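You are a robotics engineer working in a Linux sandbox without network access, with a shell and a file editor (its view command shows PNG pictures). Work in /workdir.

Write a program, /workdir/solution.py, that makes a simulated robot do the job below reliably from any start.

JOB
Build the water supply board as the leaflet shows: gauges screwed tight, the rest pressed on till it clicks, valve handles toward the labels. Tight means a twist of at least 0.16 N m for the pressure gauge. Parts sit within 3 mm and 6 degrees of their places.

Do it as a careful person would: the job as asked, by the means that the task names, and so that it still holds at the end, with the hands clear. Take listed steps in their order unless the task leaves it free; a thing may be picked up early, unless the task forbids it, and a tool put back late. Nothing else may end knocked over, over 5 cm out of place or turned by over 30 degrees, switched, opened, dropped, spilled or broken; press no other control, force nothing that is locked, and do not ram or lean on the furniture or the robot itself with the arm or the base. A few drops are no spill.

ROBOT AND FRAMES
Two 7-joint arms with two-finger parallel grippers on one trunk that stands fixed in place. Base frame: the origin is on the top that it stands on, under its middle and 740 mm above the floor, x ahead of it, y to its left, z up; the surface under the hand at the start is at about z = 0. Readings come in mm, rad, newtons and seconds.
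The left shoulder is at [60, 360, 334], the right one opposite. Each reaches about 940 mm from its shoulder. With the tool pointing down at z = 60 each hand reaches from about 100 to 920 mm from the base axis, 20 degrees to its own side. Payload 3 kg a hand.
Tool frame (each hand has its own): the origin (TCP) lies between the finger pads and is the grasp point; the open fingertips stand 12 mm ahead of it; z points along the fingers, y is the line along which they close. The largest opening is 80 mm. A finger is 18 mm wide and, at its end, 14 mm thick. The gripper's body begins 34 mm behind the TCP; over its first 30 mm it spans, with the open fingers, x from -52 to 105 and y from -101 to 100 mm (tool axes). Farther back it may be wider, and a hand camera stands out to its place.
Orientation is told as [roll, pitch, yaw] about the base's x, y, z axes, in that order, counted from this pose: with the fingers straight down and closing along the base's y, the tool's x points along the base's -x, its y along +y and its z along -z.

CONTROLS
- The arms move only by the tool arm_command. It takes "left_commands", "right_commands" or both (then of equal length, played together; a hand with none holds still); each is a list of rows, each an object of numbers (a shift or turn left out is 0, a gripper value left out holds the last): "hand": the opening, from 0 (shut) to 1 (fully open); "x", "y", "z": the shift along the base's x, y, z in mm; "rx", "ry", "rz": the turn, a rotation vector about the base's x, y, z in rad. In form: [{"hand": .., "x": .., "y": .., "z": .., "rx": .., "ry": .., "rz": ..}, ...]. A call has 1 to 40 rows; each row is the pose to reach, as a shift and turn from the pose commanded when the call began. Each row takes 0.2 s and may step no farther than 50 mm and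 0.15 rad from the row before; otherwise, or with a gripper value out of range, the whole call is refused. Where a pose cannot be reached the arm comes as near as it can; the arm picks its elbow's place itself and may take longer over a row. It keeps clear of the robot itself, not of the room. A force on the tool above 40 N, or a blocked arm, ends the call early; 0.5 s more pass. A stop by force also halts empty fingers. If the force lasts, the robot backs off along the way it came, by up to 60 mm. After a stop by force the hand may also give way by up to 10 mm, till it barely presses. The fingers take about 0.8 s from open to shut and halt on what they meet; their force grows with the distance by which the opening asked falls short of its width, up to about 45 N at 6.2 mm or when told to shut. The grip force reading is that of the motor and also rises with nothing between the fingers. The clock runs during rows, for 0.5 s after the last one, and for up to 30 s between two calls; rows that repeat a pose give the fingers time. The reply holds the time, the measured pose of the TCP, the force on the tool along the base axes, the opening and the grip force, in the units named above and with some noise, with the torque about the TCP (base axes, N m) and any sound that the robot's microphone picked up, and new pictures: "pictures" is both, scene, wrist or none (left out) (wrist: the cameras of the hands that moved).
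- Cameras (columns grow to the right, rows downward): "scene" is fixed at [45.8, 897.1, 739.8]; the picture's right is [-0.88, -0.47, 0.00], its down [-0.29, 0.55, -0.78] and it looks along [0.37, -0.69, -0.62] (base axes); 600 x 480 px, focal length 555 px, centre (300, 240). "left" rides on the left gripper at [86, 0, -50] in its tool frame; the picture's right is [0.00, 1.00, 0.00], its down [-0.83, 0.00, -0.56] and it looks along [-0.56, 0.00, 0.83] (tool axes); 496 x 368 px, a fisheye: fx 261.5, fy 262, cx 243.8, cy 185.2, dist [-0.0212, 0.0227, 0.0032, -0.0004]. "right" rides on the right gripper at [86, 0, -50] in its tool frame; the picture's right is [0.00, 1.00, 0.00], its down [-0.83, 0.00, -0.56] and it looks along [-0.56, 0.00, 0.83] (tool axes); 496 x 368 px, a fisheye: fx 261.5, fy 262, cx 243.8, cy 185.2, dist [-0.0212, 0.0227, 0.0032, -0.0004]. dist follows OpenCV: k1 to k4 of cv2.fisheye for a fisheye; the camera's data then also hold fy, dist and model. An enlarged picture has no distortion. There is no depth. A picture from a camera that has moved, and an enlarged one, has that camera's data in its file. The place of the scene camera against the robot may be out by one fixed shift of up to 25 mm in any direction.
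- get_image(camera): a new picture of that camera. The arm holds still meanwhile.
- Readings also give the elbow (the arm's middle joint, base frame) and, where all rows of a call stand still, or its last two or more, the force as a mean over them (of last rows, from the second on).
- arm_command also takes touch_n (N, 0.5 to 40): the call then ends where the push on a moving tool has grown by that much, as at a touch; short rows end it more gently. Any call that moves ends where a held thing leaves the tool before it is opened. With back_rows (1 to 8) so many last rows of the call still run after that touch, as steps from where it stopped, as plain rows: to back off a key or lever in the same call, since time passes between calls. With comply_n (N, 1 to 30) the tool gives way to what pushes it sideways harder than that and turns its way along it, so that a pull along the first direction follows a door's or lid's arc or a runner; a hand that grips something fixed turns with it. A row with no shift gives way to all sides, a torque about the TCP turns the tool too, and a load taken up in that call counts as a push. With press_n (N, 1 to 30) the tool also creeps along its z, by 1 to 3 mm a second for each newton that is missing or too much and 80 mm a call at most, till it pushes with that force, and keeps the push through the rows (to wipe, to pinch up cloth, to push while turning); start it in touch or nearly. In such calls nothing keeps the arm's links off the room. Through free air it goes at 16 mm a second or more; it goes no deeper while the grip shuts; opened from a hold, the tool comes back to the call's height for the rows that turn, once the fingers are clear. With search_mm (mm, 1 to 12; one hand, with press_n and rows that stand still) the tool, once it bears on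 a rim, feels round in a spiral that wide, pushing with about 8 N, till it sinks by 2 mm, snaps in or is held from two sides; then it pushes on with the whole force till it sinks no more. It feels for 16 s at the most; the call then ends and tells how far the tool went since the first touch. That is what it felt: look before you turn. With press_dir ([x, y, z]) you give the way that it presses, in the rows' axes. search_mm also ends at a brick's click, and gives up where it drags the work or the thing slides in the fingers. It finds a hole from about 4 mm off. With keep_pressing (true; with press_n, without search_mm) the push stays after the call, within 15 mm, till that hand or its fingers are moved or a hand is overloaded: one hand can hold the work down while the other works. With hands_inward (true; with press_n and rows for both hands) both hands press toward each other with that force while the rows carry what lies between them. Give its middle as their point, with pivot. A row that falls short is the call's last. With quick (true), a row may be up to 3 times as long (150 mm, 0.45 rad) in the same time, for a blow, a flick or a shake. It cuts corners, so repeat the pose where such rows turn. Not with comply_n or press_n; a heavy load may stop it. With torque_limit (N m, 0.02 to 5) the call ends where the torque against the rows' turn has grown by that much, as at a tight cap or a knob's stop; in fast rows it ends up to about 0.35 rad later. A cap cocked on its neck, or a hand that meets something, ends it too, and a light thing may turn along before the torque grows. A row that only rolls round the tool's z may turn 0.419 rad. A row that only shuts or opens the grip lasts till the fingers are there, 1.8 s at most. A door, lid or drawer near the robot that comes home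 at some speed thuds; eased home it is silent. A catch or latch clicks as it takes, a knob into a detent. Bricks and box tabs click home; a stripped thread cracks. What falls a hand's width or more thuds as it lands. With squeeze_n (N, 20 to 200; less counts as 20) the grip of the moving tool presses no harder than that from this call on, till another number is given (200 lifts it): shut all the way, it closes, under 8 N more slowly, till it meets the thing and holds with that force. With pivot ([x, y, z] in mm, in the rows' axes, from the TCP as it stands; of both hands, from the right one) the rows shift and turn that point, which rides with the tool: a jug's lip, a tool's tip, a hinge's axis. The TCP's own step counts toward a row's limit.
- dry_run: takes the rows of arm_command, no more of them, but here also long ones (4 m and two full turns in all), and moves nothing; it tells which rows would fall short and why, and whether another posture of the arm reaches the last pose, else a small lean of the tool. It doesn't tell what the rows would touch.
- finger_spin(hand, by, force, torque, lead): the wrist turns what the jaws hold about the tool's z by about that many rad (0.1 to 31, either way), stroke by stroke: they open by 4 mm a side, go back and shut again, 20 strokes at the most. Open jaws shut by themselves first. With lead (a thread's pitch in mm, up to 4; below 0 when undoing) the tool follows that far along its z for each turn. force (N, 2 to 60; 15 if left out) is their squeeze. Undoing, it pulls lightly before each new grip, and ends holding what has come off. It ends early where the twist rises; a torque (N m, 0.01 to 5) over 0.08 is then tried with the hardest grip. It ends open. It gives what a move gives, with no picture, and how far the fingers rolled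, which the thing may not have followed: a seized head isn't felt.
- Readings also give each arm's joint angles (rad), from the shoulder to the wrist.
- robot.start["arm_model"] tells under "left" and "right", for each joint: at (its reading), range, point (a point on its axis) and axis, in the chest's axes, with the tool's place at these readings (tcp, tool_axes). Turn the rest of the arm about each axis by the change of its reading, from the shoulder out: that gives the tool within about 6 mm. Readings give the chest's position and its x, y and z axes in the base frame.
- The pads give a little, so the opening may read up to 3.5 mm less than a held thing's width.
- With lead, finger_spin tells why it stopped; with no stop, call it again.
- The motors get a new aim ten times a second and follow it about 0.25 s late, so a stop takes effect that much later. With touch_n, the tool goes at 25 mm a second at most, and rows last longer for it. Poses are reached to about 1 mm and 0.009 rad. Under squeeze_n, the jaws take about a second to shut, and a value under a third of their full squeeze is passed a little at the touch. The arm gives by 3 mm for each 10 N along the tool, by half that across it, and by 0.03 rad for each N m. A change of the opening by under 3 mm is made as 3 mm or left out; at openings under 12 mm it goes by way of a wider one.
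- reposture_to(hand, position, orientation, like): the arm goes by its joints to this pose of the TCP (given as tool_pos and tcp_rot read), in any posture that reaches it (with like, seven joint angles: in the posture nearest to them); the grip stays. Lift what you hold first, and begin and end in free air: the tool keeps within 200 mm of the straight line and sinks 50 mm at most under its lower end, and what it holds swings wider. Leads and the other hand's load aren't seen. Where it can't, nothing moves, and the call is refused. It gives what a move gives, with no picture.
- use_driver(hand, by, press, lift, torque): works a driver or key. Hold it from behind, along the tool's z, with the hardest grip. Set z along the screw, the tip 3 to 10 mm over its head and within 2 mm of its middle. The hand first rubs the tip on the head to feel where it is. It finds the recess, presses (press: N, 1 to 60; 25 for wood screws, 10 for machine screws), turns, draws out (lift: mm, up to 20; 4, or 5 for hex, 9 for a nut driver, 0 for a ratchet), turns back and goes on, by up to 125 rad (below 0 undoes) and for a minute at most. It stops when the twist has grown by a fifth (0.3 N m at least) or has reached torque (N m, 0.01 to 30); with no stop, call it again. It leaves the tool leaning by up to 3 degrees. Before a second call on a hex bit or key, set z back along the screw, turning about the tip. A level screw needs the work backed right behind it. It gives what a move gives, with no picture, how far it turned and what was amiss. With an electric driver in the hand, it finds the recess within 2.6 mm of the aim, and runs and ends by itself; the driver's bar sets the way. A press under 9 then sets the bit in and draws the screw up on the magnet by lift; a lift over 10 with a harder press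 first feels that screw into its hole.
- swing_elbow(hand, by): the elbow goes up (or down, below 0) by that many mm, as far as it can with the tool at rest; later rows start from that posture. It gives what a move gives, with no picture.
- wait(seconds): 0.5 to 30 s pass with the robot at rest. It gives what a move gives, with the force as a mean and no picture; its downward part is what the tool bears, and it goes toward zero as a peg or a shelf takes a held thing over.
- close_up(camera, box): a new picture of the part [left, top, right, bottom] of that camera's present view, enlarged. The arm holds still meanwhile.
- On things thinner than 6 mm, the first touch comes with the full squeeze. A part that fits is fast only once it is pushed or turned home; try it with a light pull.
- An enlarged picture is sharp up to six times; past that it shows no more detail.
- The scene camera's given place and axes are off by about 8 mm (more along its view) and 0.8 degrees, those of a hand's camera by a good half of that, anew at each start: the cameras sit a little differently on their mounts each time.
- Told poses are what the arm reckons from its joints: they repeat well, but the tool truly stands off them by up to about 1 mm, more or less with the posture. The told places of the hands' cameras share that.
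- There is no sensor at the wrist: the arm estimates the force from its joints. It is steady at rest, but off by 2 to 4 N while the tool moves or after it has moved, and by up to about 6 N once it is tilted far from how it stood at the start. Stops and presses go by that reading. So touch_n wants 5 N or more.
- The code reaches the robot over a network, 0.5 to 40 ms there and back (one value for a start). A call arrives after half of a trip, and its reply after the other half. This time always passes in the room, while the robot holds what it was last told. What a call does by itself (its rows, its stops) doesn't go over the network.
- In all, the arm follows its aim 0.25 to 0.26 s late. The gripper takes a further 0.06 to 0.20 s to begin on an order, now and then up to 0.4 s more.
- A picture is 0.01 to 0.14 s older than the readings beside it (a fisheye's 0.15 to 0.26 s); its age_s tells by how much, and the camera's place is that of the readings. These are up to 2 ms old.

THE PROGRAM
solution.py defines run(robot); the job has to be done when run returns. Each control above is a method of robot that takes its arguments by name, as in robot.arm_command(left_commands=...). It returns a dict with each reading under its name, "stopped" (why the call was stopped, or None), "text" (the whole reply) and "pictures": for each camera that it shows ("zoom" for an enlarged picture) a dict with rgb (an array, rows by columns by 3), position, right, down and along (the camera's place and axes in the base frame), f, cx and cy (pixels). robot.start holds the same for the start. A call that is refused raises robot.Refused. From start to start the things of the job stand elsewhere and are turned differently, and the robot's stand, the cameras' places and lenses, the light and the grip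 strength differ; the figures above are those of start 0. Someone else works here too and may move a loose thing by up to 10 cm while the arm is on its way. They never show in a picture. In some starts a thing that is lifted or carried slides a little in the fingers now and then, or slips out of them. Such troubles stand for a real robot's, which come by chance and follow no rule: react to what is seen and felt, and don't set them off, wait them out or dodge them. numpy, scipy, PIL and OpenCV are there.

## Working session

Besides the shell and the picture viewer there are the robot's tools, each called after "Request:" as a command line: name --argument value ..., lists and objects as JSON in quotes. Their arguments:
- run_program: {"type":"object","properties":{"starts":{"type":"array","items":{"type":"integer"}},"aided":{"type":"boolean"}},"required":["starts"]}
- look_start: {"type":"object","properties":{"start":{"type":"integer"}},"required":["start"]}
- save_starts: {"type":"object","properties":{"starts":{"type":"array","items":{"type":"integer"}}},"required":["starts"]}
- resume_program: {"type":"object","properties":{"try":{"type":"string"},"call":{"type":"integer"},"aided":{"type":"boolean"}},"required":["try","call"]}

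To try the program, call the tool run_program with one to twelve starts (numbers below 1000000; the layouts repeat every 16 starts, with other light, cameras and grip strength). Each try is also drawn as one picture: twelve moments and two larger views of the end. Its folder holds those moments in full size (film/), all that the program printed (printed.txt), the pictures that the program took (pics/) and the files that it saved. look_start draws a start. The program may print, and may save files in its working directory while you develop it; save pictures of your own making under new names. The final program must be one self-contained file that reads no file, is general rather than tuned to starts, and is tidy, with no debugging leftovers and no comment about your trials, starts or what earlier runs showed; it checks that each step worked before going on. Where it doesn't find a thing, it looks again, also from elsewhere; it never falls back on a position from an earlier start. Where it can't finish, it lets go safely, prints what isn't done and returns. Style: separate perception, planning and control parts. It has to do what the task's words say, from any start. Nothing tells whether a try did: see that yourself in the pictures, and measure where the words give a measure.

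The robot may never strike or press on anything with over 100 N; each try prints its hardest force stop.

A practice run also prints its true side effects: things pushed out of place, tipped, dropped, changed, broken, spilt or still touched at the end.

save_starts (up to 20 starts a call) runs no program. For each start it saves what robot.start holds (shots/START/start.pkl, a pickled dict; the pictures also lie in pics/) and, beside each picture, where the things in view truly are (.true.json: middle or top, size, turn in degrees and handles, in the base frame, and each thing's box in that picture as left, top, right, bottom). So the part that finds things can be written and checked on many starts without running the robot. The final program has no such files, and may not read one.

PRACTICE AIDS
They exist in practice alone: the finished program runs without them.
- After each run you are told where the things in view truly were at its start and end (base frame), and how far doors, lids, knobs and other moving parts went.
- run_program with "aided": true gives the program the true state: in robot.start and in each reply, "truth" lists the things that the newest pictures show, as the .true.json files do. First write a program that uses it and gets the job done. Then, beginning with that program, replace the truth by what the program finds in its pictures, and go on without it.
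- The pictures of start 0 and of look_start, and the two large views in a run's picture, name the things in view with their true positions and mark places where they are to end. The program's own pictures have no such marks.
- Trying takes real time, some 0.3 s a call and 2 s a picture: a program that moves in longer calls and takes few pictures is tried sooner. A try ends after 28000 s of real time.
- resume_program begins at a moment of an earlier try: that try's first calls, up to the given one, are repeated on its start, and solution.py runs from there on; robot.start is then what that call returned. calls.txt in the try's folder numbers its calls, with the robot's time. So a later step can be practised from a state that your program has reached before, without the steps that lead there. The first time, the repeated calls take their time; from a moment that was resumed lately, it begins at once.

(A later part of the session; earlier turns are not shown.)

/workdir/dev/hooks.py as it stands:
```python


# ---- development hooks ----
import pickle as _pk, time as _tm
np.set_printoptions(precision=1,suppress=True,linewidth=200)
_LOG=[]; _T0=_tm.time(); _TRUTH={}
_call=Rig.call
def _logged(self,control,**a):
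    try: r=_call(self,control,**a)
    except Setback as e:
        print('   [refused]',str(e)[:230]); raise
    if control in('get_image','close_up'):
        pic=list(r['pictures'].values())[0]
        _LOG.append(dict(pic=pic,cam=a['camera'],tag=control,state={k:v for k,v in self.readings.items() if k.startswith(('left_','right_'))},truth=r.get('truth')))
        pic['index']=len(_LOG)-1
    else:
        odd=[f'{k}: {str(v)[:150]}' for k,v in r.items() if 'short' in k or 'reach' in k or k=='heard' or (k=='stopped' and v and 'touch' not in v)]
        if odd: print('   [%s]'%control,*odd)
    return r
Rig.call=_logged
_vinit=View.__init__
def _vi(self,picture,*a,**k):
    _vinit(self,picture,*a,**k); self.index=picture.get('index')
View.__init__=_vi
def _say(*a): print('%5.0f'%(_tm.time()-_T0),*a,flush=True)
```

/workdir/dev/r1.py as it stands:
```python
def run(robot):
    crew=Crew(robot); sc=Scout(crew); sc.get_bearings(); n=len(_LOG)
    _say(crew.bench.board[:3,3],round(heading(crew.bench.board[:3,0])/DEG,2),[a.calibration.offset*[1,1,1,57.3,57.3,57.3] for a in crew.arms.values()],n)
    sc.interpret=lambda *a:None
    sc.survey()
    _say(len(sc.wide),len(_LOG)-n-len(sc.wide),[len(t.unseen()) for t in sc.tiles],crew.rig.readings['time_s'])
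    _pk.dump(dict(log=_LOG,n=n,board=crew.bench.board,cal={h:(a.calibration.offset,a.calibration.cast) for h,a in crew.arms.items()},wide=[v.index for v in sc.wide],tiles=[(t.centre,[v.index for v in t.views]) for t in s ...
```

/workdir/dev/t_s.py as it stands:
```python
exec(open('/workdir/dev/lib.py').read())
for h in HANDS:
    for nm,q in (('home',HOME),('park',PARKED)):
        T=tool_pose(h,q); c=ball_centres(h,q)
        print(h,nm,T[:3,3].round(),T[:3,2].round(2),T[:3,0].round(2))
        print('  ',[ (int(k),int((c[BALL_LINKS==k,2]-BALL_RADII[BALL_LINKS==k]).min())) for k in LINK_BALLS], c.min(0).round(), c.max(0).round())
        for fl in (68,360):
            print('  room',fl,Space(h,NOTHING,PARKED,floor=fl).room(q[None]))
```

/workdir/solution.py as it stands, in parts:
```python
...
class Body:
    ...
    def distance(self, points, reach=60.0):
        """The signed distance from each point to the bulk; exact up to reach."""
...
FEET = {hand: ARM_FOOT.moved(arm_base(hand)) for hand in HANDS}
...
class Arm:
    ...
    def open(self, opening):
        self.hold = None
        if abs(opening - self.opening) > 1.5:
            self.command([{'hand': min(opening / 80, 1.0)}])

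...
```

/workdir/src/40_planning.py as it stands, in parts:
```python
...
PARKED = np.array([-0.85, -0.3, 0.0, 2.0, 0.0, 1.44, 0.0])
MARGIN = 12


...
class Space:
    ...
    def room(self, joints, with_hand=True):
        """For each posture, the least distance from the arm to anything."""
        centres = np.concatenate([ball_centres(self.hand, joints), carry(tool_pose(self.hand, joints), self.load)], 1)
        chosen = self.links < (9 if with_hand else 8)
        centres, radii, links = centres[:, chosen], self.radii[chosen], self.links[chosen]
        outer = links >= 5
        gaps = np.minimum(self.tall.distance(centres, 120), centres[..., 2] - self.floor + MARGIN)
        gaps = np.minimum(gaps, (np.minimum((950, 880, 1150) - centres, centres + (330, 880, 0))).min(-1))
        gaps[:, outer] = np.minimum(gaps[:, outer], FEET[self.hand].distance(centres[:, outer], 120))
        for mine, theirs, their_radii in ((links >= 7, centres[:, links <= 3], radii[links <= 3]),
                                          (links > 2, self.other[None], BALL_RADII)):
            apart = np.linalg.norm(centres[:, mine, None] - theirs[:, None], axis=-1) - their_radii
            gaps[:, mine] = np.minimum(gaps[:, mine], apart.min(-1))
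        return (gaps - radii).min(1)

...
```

```bash
cd /workdir; python - <<'E'
s=open('src/40_planning.py').read()
old=s[s.index("        outer = links >= 5\n"):s.index("        for mine, theirs, their_radii")]
new='''        gaps = np.minimum(self.tall.distance(centres, 120), (ROOM_HIGH - centres).min(-1))
        gaps = np.minimum(gaps, (centres - ROOM_LOW).min(-1))
        gaps[:, links > 2] = np.minimum(gaps, centres[..., 2] - self.floor + MARGIN)[:, links > 2]
        gaps[:, links > 4] = np.minimum(gaps[:, links > 4], FEET[self.hand].distance(centres[:, links > 4], 120))
'''
s=s.replace(old,new)
s=s.replace("MARGIN = 12\n","ROOM_LOW, ROOM_HIGH = np.array([-330, -880, 0]), np.array([950, 880, 1150])\nMARGIN = 12\n")
open('src/40_planning.py','w').write(s)
E
python dev/t_s.py | grep room; cat src/*.py dev/hooks.py dev/r1.py > solution.py
```

```text
  room 68 [50.]
  room 360 [50.]
  room 68 [50.]
  room 360 [50.]
  room 68 [50.]
  room 360 [50.]
  room 68 [50.]
  room 360 [50.]
```

Request:
run_program --starts '[0]' --aided true

```text
start 0: the program ran to its end; ended at 230 s after 228 calls; force stops 0; side effects: none; picture: runs/023_start0/film.png
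truly, at the start (base frame, mm): cold water header middle [452.0, -402.0, 32.0], turned 165.0 degrees; hot water header middle [364.0, -288.0, 32.0], turned 7.0 degrees; pressure gauge middle [605.0, 272.0, 22.0], turned -132.0 degrees; pressure gauge middle [475.0, 1.0, 22.0], turned 123.0 degrees; cold ball valve middle [198.0, 202.0, 15.0], turned -139.0 degrees; cold ball valve middle [488.0, 562.0, 15.0], turned 15.0 degrees; cold ball valve middle [234.0, 273.0, 21.0], turned 121.0 degrees; hot ball valve middle [654.0, 354.0, 15.0], turned 101.0 degrees; hot ball valve middle [335.0, 355.0, 24.0], turned 141.0 degrees; brass end stop middle [293.0, 279.0, 21.0], turned 141.0 degrees; brass end stop middle [296.0, 504.0, 12.0], turned -116.0 degrees; brass end stop middle [522.0, 182.0, 12.0], turned -107.0 degrees; leaflet middle [639.0, -4.0, 193.0], turned -91.0 degrees; fitting pegboard middle [365.0, 340.0, 10.0], turned -90.0 degrees; leaflet middle [991.0, -225.0, 233.0], turned 90.0 degrees; panel schedule middle [991.0, 215.0, 233.0], turned 90.0 degrees
truly, at the end (base frame, mm): cold water header middle [452.0, -402.0, 32.0], turned 165.0 degrees; hot water header middle [364.0, -288.0, 32.0], turned 7.0 degrees; pressure gauge middle [605.0, 272.0, 22.0], turned -132.0 degrees; pressure gauge middle [475.0, 1.0, 22.0], turned 123.0 degrees; cold ball valve middle [198.0, 202.0, 15.0], turned -139.0 degrees; cold ball valve middle [488.0, 562.0, 15.0], turned 15.0 degrees; cold ball valve middle [234.0, 273.0, 21.0], turned 121.0 degrees; hot ball valve middle [654.0, 354.0, 15.0], turned 101.0 degrees; hot ball valve middle [335.0, 355.0, 24.0], turned 141.0 degrees; brass end stop middle [293.0, 279.0, 21.0], turned 141.0 degrees; brass end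 stop middle [296.0, 504.0, 12.0], turned -116.0 degrees; brass end stop middle [522.0, 182.0, 12.0], turned -107.0 degrees
   40 [330.1  -4.8   0.7] -0.08 [array([-1.2, -4.6,  9.9, -0.3, -0.1,  0.2]), array([-1.6, -2.2, -4.5, -0. , -0.1, -0.1])] 19
  176 30 50 [0, 0, 0, 0, 2, 0, 0, 0, 2, 0, 0, 0, 1, 0, 0, 1, 2, 0, 0, 0, 1, 0, 0, 0] 230.3
```

```bash
cd /workdir; ls runs | tail -3; ls runs/023_start0; cat runs/023_start0/printed.txt | tail
```

```text
021_start7
022_start7
023_start0
calls.txt
film
film.png
log.pkl
pics
printed.txt
solution.py
   40 [330.1  -4.8   0.7] -0.08 [array([-1.2, -4.6,  9.9, -0.3, -0.1,  0.2]), array([-1.6, -2.2, -4.5, -0. , -0.1, -0.1])] 19
  176 30 50 [0, 0, 0, 0, 2, 0, 0, 0, 2, 0, 0, 0, 1, 0, 0, 1, 2, 0, 0, 0, 1, 0, 0, 0] 230.3
```

View /workdir/runs/023_start0/film.png

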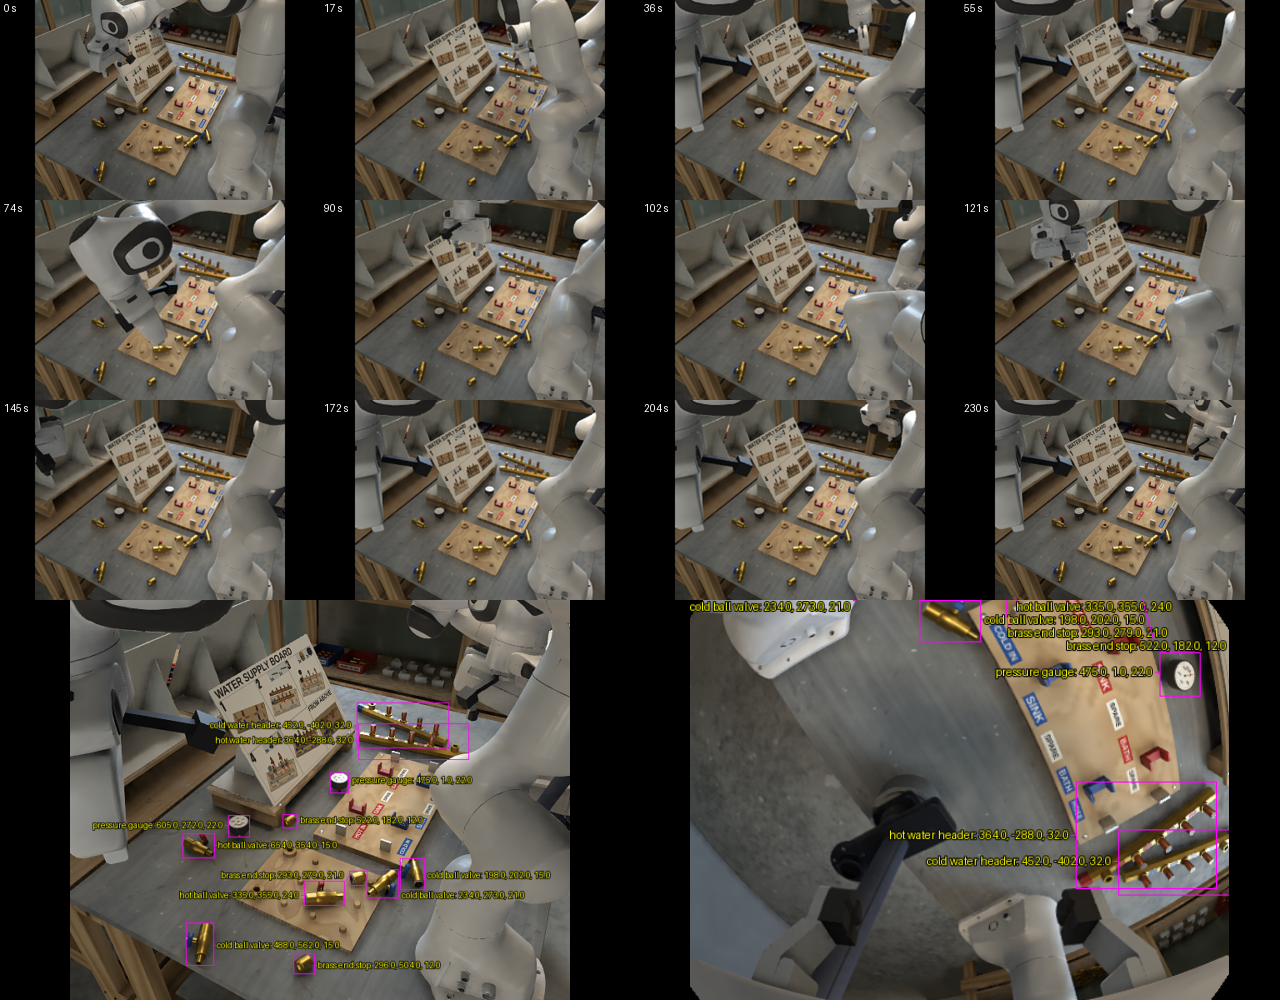

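Request:
run_program --starts '[1,2,3,4,5,6,7,8]' --aided true

```text
start 1: the program ran to its end; ended at 278 s after 258 calls; force stops 0; side effects: none; picture: runs/024_start1/film.png
truly, at the start (base frame, mm): cold water header middle [306.0, -447.0, 32.0], turned 2.0 degrees; hot water header middle [359.0, -379.0, 32.0], turned -5.0 degrees; pressure gauge middle [476.0, 48.0, 22.0], turned -18.0 degrees; pressure gauge middle [179.0, 29.0, 24.0], turned 95.0 degrees; cold ball valve middle [20.0, 190.0, 15.0], turned -143.0 degrees; cold ball valve middle [177.0, 283.0, 15.0], turned 149.0 degrees; cold ball valve middle [471.0, -101.0, 20.0], turned 172.0 degrees; hot ball valve middle [584.0, 221.0, 15.0], turned -8.0 degrees; hot ball valve middle [176.0, 134.0, 15.0], turned 70.0 degrees; brass end stop middle [442.0, 420.0, 12.0], turned 74.0 degrees; brass end stop middle [347.0, 171.0, 21.0], turned 39.0 degrees; brass end stop middle [432.0, 226.0, 21.0], turned 178.0 degrees; leaflet middle [635.0, -93.0, 193.0], turned -91.0 degrees; fitting pegboard middle [365.0, 240.0, 10.0], turned -90.0 degrees
truly, at the end (base frame, mm): cold water header middle [306.0, -447.0, 32.0], turned 2.0 degrees; hot water header middle [359.0, -379.0, 32.0], turned -5.0 degrees; pressure gauge middle [476.0, 48.0, 22.0], turned -18.0 degrees; pressure gauge middle [179.0, 29.0, 24.0], turned 95.0 degrees; cold ball valve middle [20.0, 190.0, 15.0], turned -143.0 degrees; cold ball valve middle [177.0, 283.0, 15.0], turned 149.0 degrees; cold ball valve middle [471.0, -101.0, 20.0], turned 172.0 degrees; hot ball valve middle [584.0, 221.0, 15.0], turned -8.0 degrees; hot ball valve middle [176.0, 134.0, 15.0], turned 70.0 degrees;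 brass end stop middle [442.0, 420.0, 12.0], turned 74.0 degrees; brass end stop middle [347.0, 171.0, 21.0], turned 39.0 degrees; brass end stop middle [432.0, 226.0, 21.0], turned 178.0 degrees
   51 [ 330.1 -103.9   -0.6] -0.18 [array([ 3.7, -1. ,  1. ,  0.4, -0.1, -0. ]), array([ 0.5, -3.5,  7.4,  0.3, -0.3,  0.1])] 19
   [refused] reposture_to was refused: it found no way there; nothing moved
  239 34 51 [0, 0, 0, 0, 2, 0, 0, 0, 1, 0, 0, 0, 0, 0, 0, 0, 1, 0, 0, 1, 2, 0, 0, 0] 278.2

start 2: the program ran to its end; ended at 251 s after 233 calls; force stops 0; side effects: none; picture: runs/024_start2/film.png
truly, at the start (base frame, mm): cold water header middle [264.0, -597.0, 32.0], turned 163.0 degrees; hot water header middle [229.0, -475.0, 32.0], turned 8.0 degrees; pressure gauge middle [511.0, 264.0, 22.0], turned 170.0 degrees; pressure gauge middle [415.0, 180.0, 31.0], turned 151.0 degrees; cold ball valve middle [86.0, 75.0, 15.0], turned 147.0 degrees; cold ball valve middle [239.0, 70.0, 24.0], turned 10.0 degrees; cold ball valve middle [250.0, 311.0, 16.0], turned -136.0 degrees; hot ball valve middle [322.0, 64.0, 25.0], turned 31.0 degrees; hot ball valve middle [83.0, 166.0, 15.0], turned 156.0 degrees; brass end stop middle [453.0, 4.0, 12.0], turned 70.0 degrees; brass end stop middle [431.0, 337.0, 12.0], turned 180.0 degrees; brass end stop middle [455.0, 66.0, 12.0], turned 66.0 degrees; leaflet middle [589.0, -155.0, 193.0], turned -90.0 degrees; panel schedule middle [941.0, 65.0, 233.0], turned 90.0 degrees
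truly, at the end (base frame, mm): cold water header middle [264.0, -597.0, 32.0], turned 163.0 degrees; hot water header middle [229.0, -475.0, 32.0], turned 8.0 degrees; pressure gauge middle [511.0, 264.0, 22.0], turned 170.0 degrees; pressure gauge middle [415.0, 180.0, 31.0], turned 151.0 degrees; cold ball valve middle [86.0, 75.0, 15.0], turned 147.0 degrees; cold ball valve middle [239.0, 70.0, 24.0], turned 10.0 degrees; cold ball valve middle [250.0, 311.0, 16.0], turned -136.0 degrees; hot ball valve middle [322.0, 64.0, 25.0], turned 31.0 degrees; hot ball valve middle [83.0, 166.0, 15.0], turned 156.0 degrees; brass end stop middle [453.0, 4.0, 12.0], turned 70.0 degrees; brass end stop middle [431.0, 337.0, 12.0], turned 180.0 degrees; brass end stop middle [455.0, 66.0, 12.0], turned 66.0 degrees; leaflet middle [589.0, -155.0, 193.0], turned -90.0 degrees
   53 [ 279.8 -154.6    0.1] 0.01 [array([ 3.2, -1.9, -0.2, -0.4, -0. , -0. ]), array([-2.5,  0.8, -8.3, -0.5, -0.4, -0.2])] 19
  221 31 48 [0, 0, 0, 0, 0, 1, 0, 1, 0, 2, 0, 0, 0, 0, 0, 0, 0, 0, 0, 0, 0, 2, 0, 0] 251.3

start 3: the program ran to its end; ended at 253 s after 242 calls; force stops 0; side effects: none; picture: runs/024_start3/film.png
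truly, at the start (base frame, mm): cold water header middle [308.0, -532.0, 32.0], turned -6.0 degrees; hot water header middle [479.0, -299.0, 32.0], turned 90.0 degrees; pressure gauge middle [424.0, 240.0, 31.0], turned 176.0 degrees; pressure gauge middle [480.0, 30.0, 22.0], turned -1.0 degrees; cold ball valve middle [468.0, 382.0, 15.0], turned 174.0 degrees; cold ball valve middle [154.0, 262.0, 15.0], turned 85.0 degrees; cold ball valve middle [492.0, 209.0, 24.0], turned -165.0 degrees; hot ball valve middle [443.0, 338.0, 17.0], turned 50.0 degrees; hot ball valve middle [176.0, 92.0, 15.0], turned 139.0 degrees; brass end stop middle [260.0, 287.0, 12.0], turned -68.0 degrees; brass end stop middle [311.0, 309.0, 21.0], turned 24.0 degrees; brass end stop middle [241.0, 331.0, 12.0], turned 58.0 degrees; leaflet middle [639.0, -105.0, 193.0], turned -90.0 degrees; fitting pegboard middle [421.0, 219.0, 10.0], turned -94.0 degrees
truly, at the end (base frame, mm): cold water header middle [308.0, -532.0, 32.0], turned -6.0 degrees; hot water header middle [479.0, -299.0, 32.0], turned 90.0 degrees; pressure gauge middle [424.0, 240.0, 31.0], turned 176.0 degrees; pressure gauge middle [480.0, 30.0, 22.0], turned -1.0 degrees; cold ball valve middle [468.0, 382.0, 15.0], turned 174.0 degrees; cold ball valve middle [154.0, 262.0, 15.0], turned 85.0 degrees; cold ball valve middle [492.0, 209.0, 24.0], turned -165.0 degrees; hot ball valve middle [443.0, 338.0, 17.0], turned 50.0 degrees; hot ball valve middle [176.0, 92.0, 15.0], turned 139.0 degrees; brass end stop middle [260.0, 287.0, 12.0], turned -68.0 degrees; brass end stop middle [311.0, 309.0, 21.0], turned 24.0 degrees; brass end stop middle [241.0, 331.0, 12.0], turned 58.0 degrees; leaflet middle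 [639.0, -105.0, 193.0], turned -90.0 degrees
   51 [ 329.5 -105.1    0.2] 0.19 [array([-1.3,  0.8,  6.6, -0.1,  0. , -0.2]), array([ 4.6,  1.4, -7.9,  0. , -0. ,  0. ])] 19
   [refused] reposture_to was refused: it found no way there; nothing moved
  231 34 52 [0, 0, 0, 0, 2, 0, 0, 0, 1, 0, 0, 0, 0, 0, 0, 0, 1, 0, 0, 0, 2, 0, 0, 0] 253.4

start 4: the program ran to its end; ended at 231 s after 233 calls; force stops 0; side effects: none; picture: runs/024_start4/film.png
truly, at the start (base frame, mm): cold water header middle [259.0, -560.0, 32.0], turned 19.0 degrees; hot water header middle [344.0, -418.0, 32.0], turned 6.0 degrees; pressure gauge middle [516.0, 312.0, 24.0], turned -89.0 degrees; pressure gauge middle [457.0, -265.0, 22.0], turned 36.0 degrees; cold ball valve middle [407.0, 246.0, 24.0], turned 76.0 degrees; cold ball valve middle [208.0, 370.0, 15.0], turned -165.0 degrees; cold ball valve middle [477.0, 57.0, 19.0], turned -17.0 degrees; hot ball valve middle [372.0, 358.0, 17.0], turned -120.0 degrees; hot ball valve middle [313.0, 288.0, 24.0], turned -69.0 degrees; brass end stop middle [621.0, 230.0, 12.0], turned 74.0 degrees; brass end stop middle [89.0, 0.0, 12.0], turned -41.0 degrees; leaflet middle [637.0, -92.0, 193.0], turned -92.0 degrees; fitting pegboard middle [352.0, 234.0, 10.0], turned -91.0 degrees; panel schedule middle [991.0, 115.0, 233.0], turned 90.0 degrees
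truly, at the end (base frame, mm): cold water header middle [259.0, -560.0, 32.0], turned 19.0 degrees; hot water header middle [344.0, -418.0, 32.0], turned 6.0 degrees; pressure gauge middle [516.0, 312.0, 24.0], turned -89.0 degrees; pressure gauge middle [457.0, -265.0, 22.0], turned 36.0 degrees; cold ball valve middle [407.0, 246.0, 24.0], turned 76.0 degrees; cold ball valve middle [208.0, 370.0, 15.0], turned -165.0 degrees; cold ball valve middle [477.0, 57.0, 19.0], turned -17.0 degrees; hot ball valve middle [372.0, 358.0, 17.0], turned -120.0 degrees; hot ball valve middle [313.0, 288.0, 24.0], turned -69.0 degrees; brass end stop middle [159.0, 165.0, 12.0], turned 144.0 degrees; brass end stop middle [621.0, 230.0, 12.0], turned 74.0 degrees; brass end stop middle [89.0, 0.0, 12.0], turned -41.0 degrees
   48 [ 329.5 -105.4   -0.5] -0.21 [array([-4.2,  1.3,  0.7,  0.6, -0.7, -0.1]), array([ 3.2, -3.8,  0. , -0.7, -0.2,  0.1])] 19
  214 34 50 [0, 0, 0, 0, 2, 0, 0, 0, 1, 0, 0, 0, 0, 0, 0, 0, 1, 0, 0, 1, 2, 0, 0, 0] 231.1

start 5: the program ran to its end; ended at 267 s after 245 calls; force stops 0; side effects: none; picture: runs/024_start5/film.png
truly, at the start (base frame, mm): cold water header middle [388.0, -358.0, 32.0], turned -18.0 degrees; hot water header middle [303.0, -201.0, 32.0], turned -172.0 degrees; pressure gauge middle [151.0, 528.0, 22.0], turned 74.0 degrees; pressure gauge middle [473.0, 662.0, 24.0], turned 123.0 degrees; cold ball valve middle [132.0, 461.0, 15.0], turned -82.0 degrees; cold ball valve middle [350.0, 580.0, 15.0], turned -11.0 degrees; cold ball valve middle [433.0, 614.0, 15.0], turned 2.0 degrees; hot ball valve middle [328.0, 401.0, 25.0], turned -73.0 degrees; hot ball valve middle [376.0, 310.0, 29.0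], turned -23.0 degrees; brass end stop middle [652.0, 360.0, 12.0], turned -91.0 degrees; brass end stop middle [541.0, 585.0, 12.0], turned -39.0 degrees; brass end stop middle [446.0, 409.0, 21.0], turned 134.0 degrees; leaflet middle [644.0, 103.0, 193.0], turned -90.0 degrees; fitting pegboard middle [334.0, 411.0, 10.0], turned -89.0 degrees
truly, at the end (base frame, mm): cold water header middle [388.0, -358.0, 32.0], turned -18.0 degrees; hot water header middle [303.0, -201.0, 32.0], turned -172.0 degrees; pressure gauge middle [151.0, 528.0, 22.0], turned 74.0 degrees; pressure gauge middle [473.0, 662.0, 24.0], turned 123.0 degrees; cold ball valve middle [132.0, 461.0, 15.0], turned -82.0 degrees; hot ball valve middle [328.0, 401.0, 25.0], turned -73.0 degrees; hot ball valve middle [376.0, 310.0, 29.0], turned -23.0 degrees; brass end stop middle [652.0, 360.0, 12.0], turned -91.0 degrees; brass end stop middle [541.0, 585.0, 12.0], turned -39.0 degrees; brass end stop middle [446.0, 409.0, 21.0], turned 134.0 degrees
   49 [329.8  95.1   0. ] -0.03 [array([-2.6,  2.9, -1.6, -0.2,  0.6, -0.2]), array([ 0.2,  5.4, -2.4,  0.1,  0.1, -0.1])] 19
  229 34 50 [2, 0, 0, 0, 1, 0, 0, 0, 2, 0, 2, 0, 1, 0, 0, 0, 2, 0, 0, 1, 0, 0, 0, 0] 266.5

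start 6: the program crashed; ended at 158 s after 151 calls; force stops 0; side effects: none; picture: runs/024_start6/film.png
truly, at the start (base frame, mm): cold water header middle [223.0, -528.0, 32.0], turned -9.0 degrees; hot water header middle [470.0, -267.0, 32.0], turned -103.0 degrees; pressure gauge middle [398.0, 413.0, 22.0], turned 81.0 degrees; pressure gauge middle [403.0, 118.0, 20.0], turned 179.0 degrees; cold ball valve middle [482.0, 115.0, 15.0], turned -17.0 degrees; cold ball valve middle [490.0, 342.0, 21.0], turned 27.0 degrees; hot ball valve middle [590.0, 176.0, 15.0], turned -109.0 degrees; hot ball valve middle [250.0, 410.0, 15.0], turned -117.0 degrees; brass end stop middle [335.0, 395.0, 12.0], turned -76.0 degrees; brass end stop middle [602.0, 337.0, 12.0], turned 177.0 degrees; leaflet middle [639.0, -105.0, 193.0], turned -90.0 degrees; fitting pegboard middle [365.0, 240.0, 10.0], turned -90.0 degrees; leaflet middle [991.0, -325.0, 233.0], turned 90.0 degrees
truly, at the end (base frame, mm): cold water header middle [223.0, -528.0, 32.0], turned -9.0 degrees; hot water header middle [470.0, -267.0, 32.0], turned -103.0 degrees; pressure gauge middle [398.0, 413.0, 22.0], turned 81.0 degrees; pressure gauge middle [403.0, 118.0, 20.0], turned 179.0 degrees; cold ball valve middle [482.0, 115.0, 15.0], turned -17.0 degrees; cold ball valve middle [490.0, 342.0, 21.0], turned 27.0 degrees; cold ball valve middle [177.0, 128.0, 15.0], turned -25.0 degrees; hot ball valve middle [590.0, 176.0, 15.0], turned -109.0 degrees; hot ball valve middle [250.0, 410.0, 15.0], turned -117.0 degrees; brass end stop middle [137.0, 243.0, 12.0], turned 30.0 degrees; brass end stop middle [335.0, 395.0, 12.0], turned -76.0 degrees; brass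 end stop middle [602.0, 337.0, 12.0], turned 177.0 degrees
   51 [ 330.1 -105.3   -0.1] 0.1 [array([ 8.1, -2.3,  4.2, -0.4, -0.4, -0. ]), array([ 3.4, -1.4,  0.5, -0. , -0.3, -0.6])] 19
   [refused] reposture_to was refused: it found no way there; nothing moved
Traceback (most recent call last):
  File "solution.py", line 1682, in run
    sc.survey()
    ~~~~~~~~~^^
  File "solution.py", line 1628, in survey
    if tile.is_seen() or not self.aim(self.crew.use(hand), tile.unseen(), 420, tile.views,
                                      ~~~~~~~~~~~~~^^^^^^
  File "solution.py", line 1564, in use
    self.park(self.arms[OTHER[hand]])
    ~~~~~~~~~^^^^^^^^^^^^^^^^^^^^^^^^
  File "solution.py", line 1561, in park
    raise Setback(f'the {arm.hand} arm found no way to its rest')
<run_path>.Setback: the left arm found no way to its rest

start 7: the program ran to its end; ended at 228 s after 231 calls; force stops 0; side effects: none; picture: runs/024_start7/film.png
truly, at the start (base frame, mm): cold water header middle [318.0, -410.0, 32.0], turned 10.0 degrees; hot water header middle [454.0, -276.0, 32.0], turned 176.0 degrees; pressure gauge middle [396.0, 520.0, 22.0], turned -10.0 degrees; pressure gauge middle [374.0, 306.0, 31.0], turned -8.0 degrees; cold ball valve middle [402.0, 368.0, 25.0], turned 0.0 degrees; cold ball valve middle [467.0, 121.0, 19.0], turned -8.0 degrees; cold ball valve middle [387.0, 229.0, 23.0], turned 130.0 degrees; hot ball valve middle [146.0, 242.0, 15.0], turned 145.0 degrees; hot ball valve middle [558.0, 251.0, 15.0], turned 107.0 degrees; brass end stop middle [466.0, 188.0, 12.0], turned -46.0 degrees; brass end stop middle [289.0, 525.0, 12.0], turned -78.0 degrees; brass end stop middle [104.0, 202.0, 12.0], turned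 -112.0 degrees; leaflet middle [639.0, -5.0, 193.0], turned -90.0 degrees; fitting pegboard middle [365.0, 340.0, 10.0], turned -90.0 degrees; leaflet middle [991.0, -225.0, 233.0], turned 90.0 degrees
truly, at the end (base frame, mm): cold water header middle [318.0, -410.0, 32.0], turned 10.0 degrees; hot water header middle [454.0, -276.0, 32.0], turned 176.0 degrees; pressure gauge middle [396.0, 520.0, 22.0], turned -10.0 degrees; pressure gauge middle [374.0, 306.0, 31.0], turned -8.0 degrees; cold ball valve middle [402.0, 368.0, 25.0], turned 0.0 degrees; cold ball valve middle [467.0, 121.0, 19.0], turned -8.0 degrees; cold ball valve middle [387.0, 229.0, 23.0], turned 130.0 degrees; hot ball valve middle [146.0, 242.0, 15.0], turned 145.0 degrees; hot ball valve middle [558.0, 251.0, 15.0], turned 107.0 degrees; brass end stop middle [466.0, 188.0, 12.0], turned -46.0 degrees; brass end stop middle [289.0, 525.0, 12.0], turned -78.0 degrees; brass end stop middle [104.0, 202.0, 12.0], turned -112.0 degrees; leaflet middle [639.0, -5.0, 193.0], turned -90.0 degrees; fitting pegboard middle [365.0, 340.0, 10.0], turned -90.0 degrees
   49 [330.   -5.1   0.6] -0.07 [array([ -0.1,   0.2, -13.9,  -0.4,   0.2,  -0.2]), array([ 3.3, -3.1,  8.5, -0.1, -0.3,  0.2])] 19
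  205 32 52 [1, 0, 0, 0, 2, 0, 0, 0, 2, 0, 0, 0, 0, 0, 0, 0, 2, 0, 1, 0, 1, 0, 0, 0] 228.2

start 8: the program ran to its end; ended at 253 s after 251 calls; force stops 0; side effects: none; picture: runs/024_start8/film.png
truly, at the start (base frame, mm): cold water header middle [533.0, -352.0, 32.0], turned 159.0 degrees; hot water header middle [325.0, -196.0, 32.0], turned 0.0 degrees; pressure gauge middle [312.0, 530.0, 22.0], turned 104.0 degrees; pressure gauge middle [465.0, -6.0, 22.0], turned 169.0 degrees; cold ball valve middle [327.0, 297.0, 24.0], turned 43.0 degrees; cold ball valve middle [183.0, 192.0, 15.0], turned 21.0 degrees; cold ball valve middle [234.0, 314.0, 21.0], turned 166.0 degrees; hot ball valve middle [476.0, 107.0, 19.0], turned 16.0 degrees; hot ball valve middle [480.0, 537.0, 15.0], turned -162.0 degrees; brass end stop middle [516.0, 216.0, 12.0], turned 69.0 degrees; brass end stop middle [615.0, 363.0, 12.0], turned -7.0 degrees; leaflet middle [639.0, 45.0, 193.0], turned -90.0 degrees; fitting pegboard middle [367.0, 378.0, 10.0], turned -90.0 degrees
truly, at the end (base frame, mm): cold water header middle [533.0, -352.0, 32.0], turned 159.0 degrees; hot water header middle [325.0, -196.0, 32.0], turned 0.0 degrees; pressure gauge middle [312.0, 530.0, 22.0], turned 104.0 degrees; pressure gauge middle [465.0, -6.0, 22.0], turned 169.0 degrees; cold ball valve middle [327.0, 297.0, 24.0], turned 43.0 degrees; cold ball valve middle [183.0, 192.0, 15.0], turned 21.0 degrees; cold ball valve middle [234.0, 314.0, 21.0], turned 166.0 degrees; hot ball valve middle [476.0, 107.0, 19.0], turned 16.0 degrees; hot ball valve middle [480.0, 537.0, 15.0], turned -162.0 degrees; brass end stop middle [516.0, 216.0, 12.0],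 turned 69.0 degrees; brass end stop middle [615.0, 363.0, 12.0], turned -7.0 degrees
   52 [330.1  45.4   0.4] -0.03 [array([ 2.7,  3.8,  4. , -0.2, -0.2, -0.2]), array([ 5.3, -1.3,  1.5,  0.2, -0.2,  0. ])] 19
  230 35 53 [1, 0, 0, 0, 2, 0, 0, 0, 0, 0, 0, 0, 0, 0, 0, 0, 1, 0, 0, 1, 0, 0, 0, 0] 253.3
```

```bash
cd /workdir; tail -8 runs/024_start6/calls.txt | cut -c1-420; ls runs/024_start6/pics | tail -4; cat runs/024_start6/pics/$(ls runs/024_start6/pics | grep -v true | grep json | tail -1) | head -c 600
```

```text
143 149.6 s reposture_to
144 151.3 s reposture_to
145 153.4 s reposture_to
146 155.4 s reposture_to
147 156.8 s reposture_to
148 158.2 s reposture_to
149 158.2 s get_image
150 158.3 s close_up
175_left.json
175_left.png
176_zoom.json
176_zoom.png
{"position": [-110.5, 217.5, 389.3], "right": [0.8963, -0.2619, 0.3578], "down": [-0.3767, -0.8753, 0.3031], "along": [0.2338, -0.4064, -0.8832], "f": 619.8, "cx": 149.6, "cy": 211.2, "age_s": 0.254}
```

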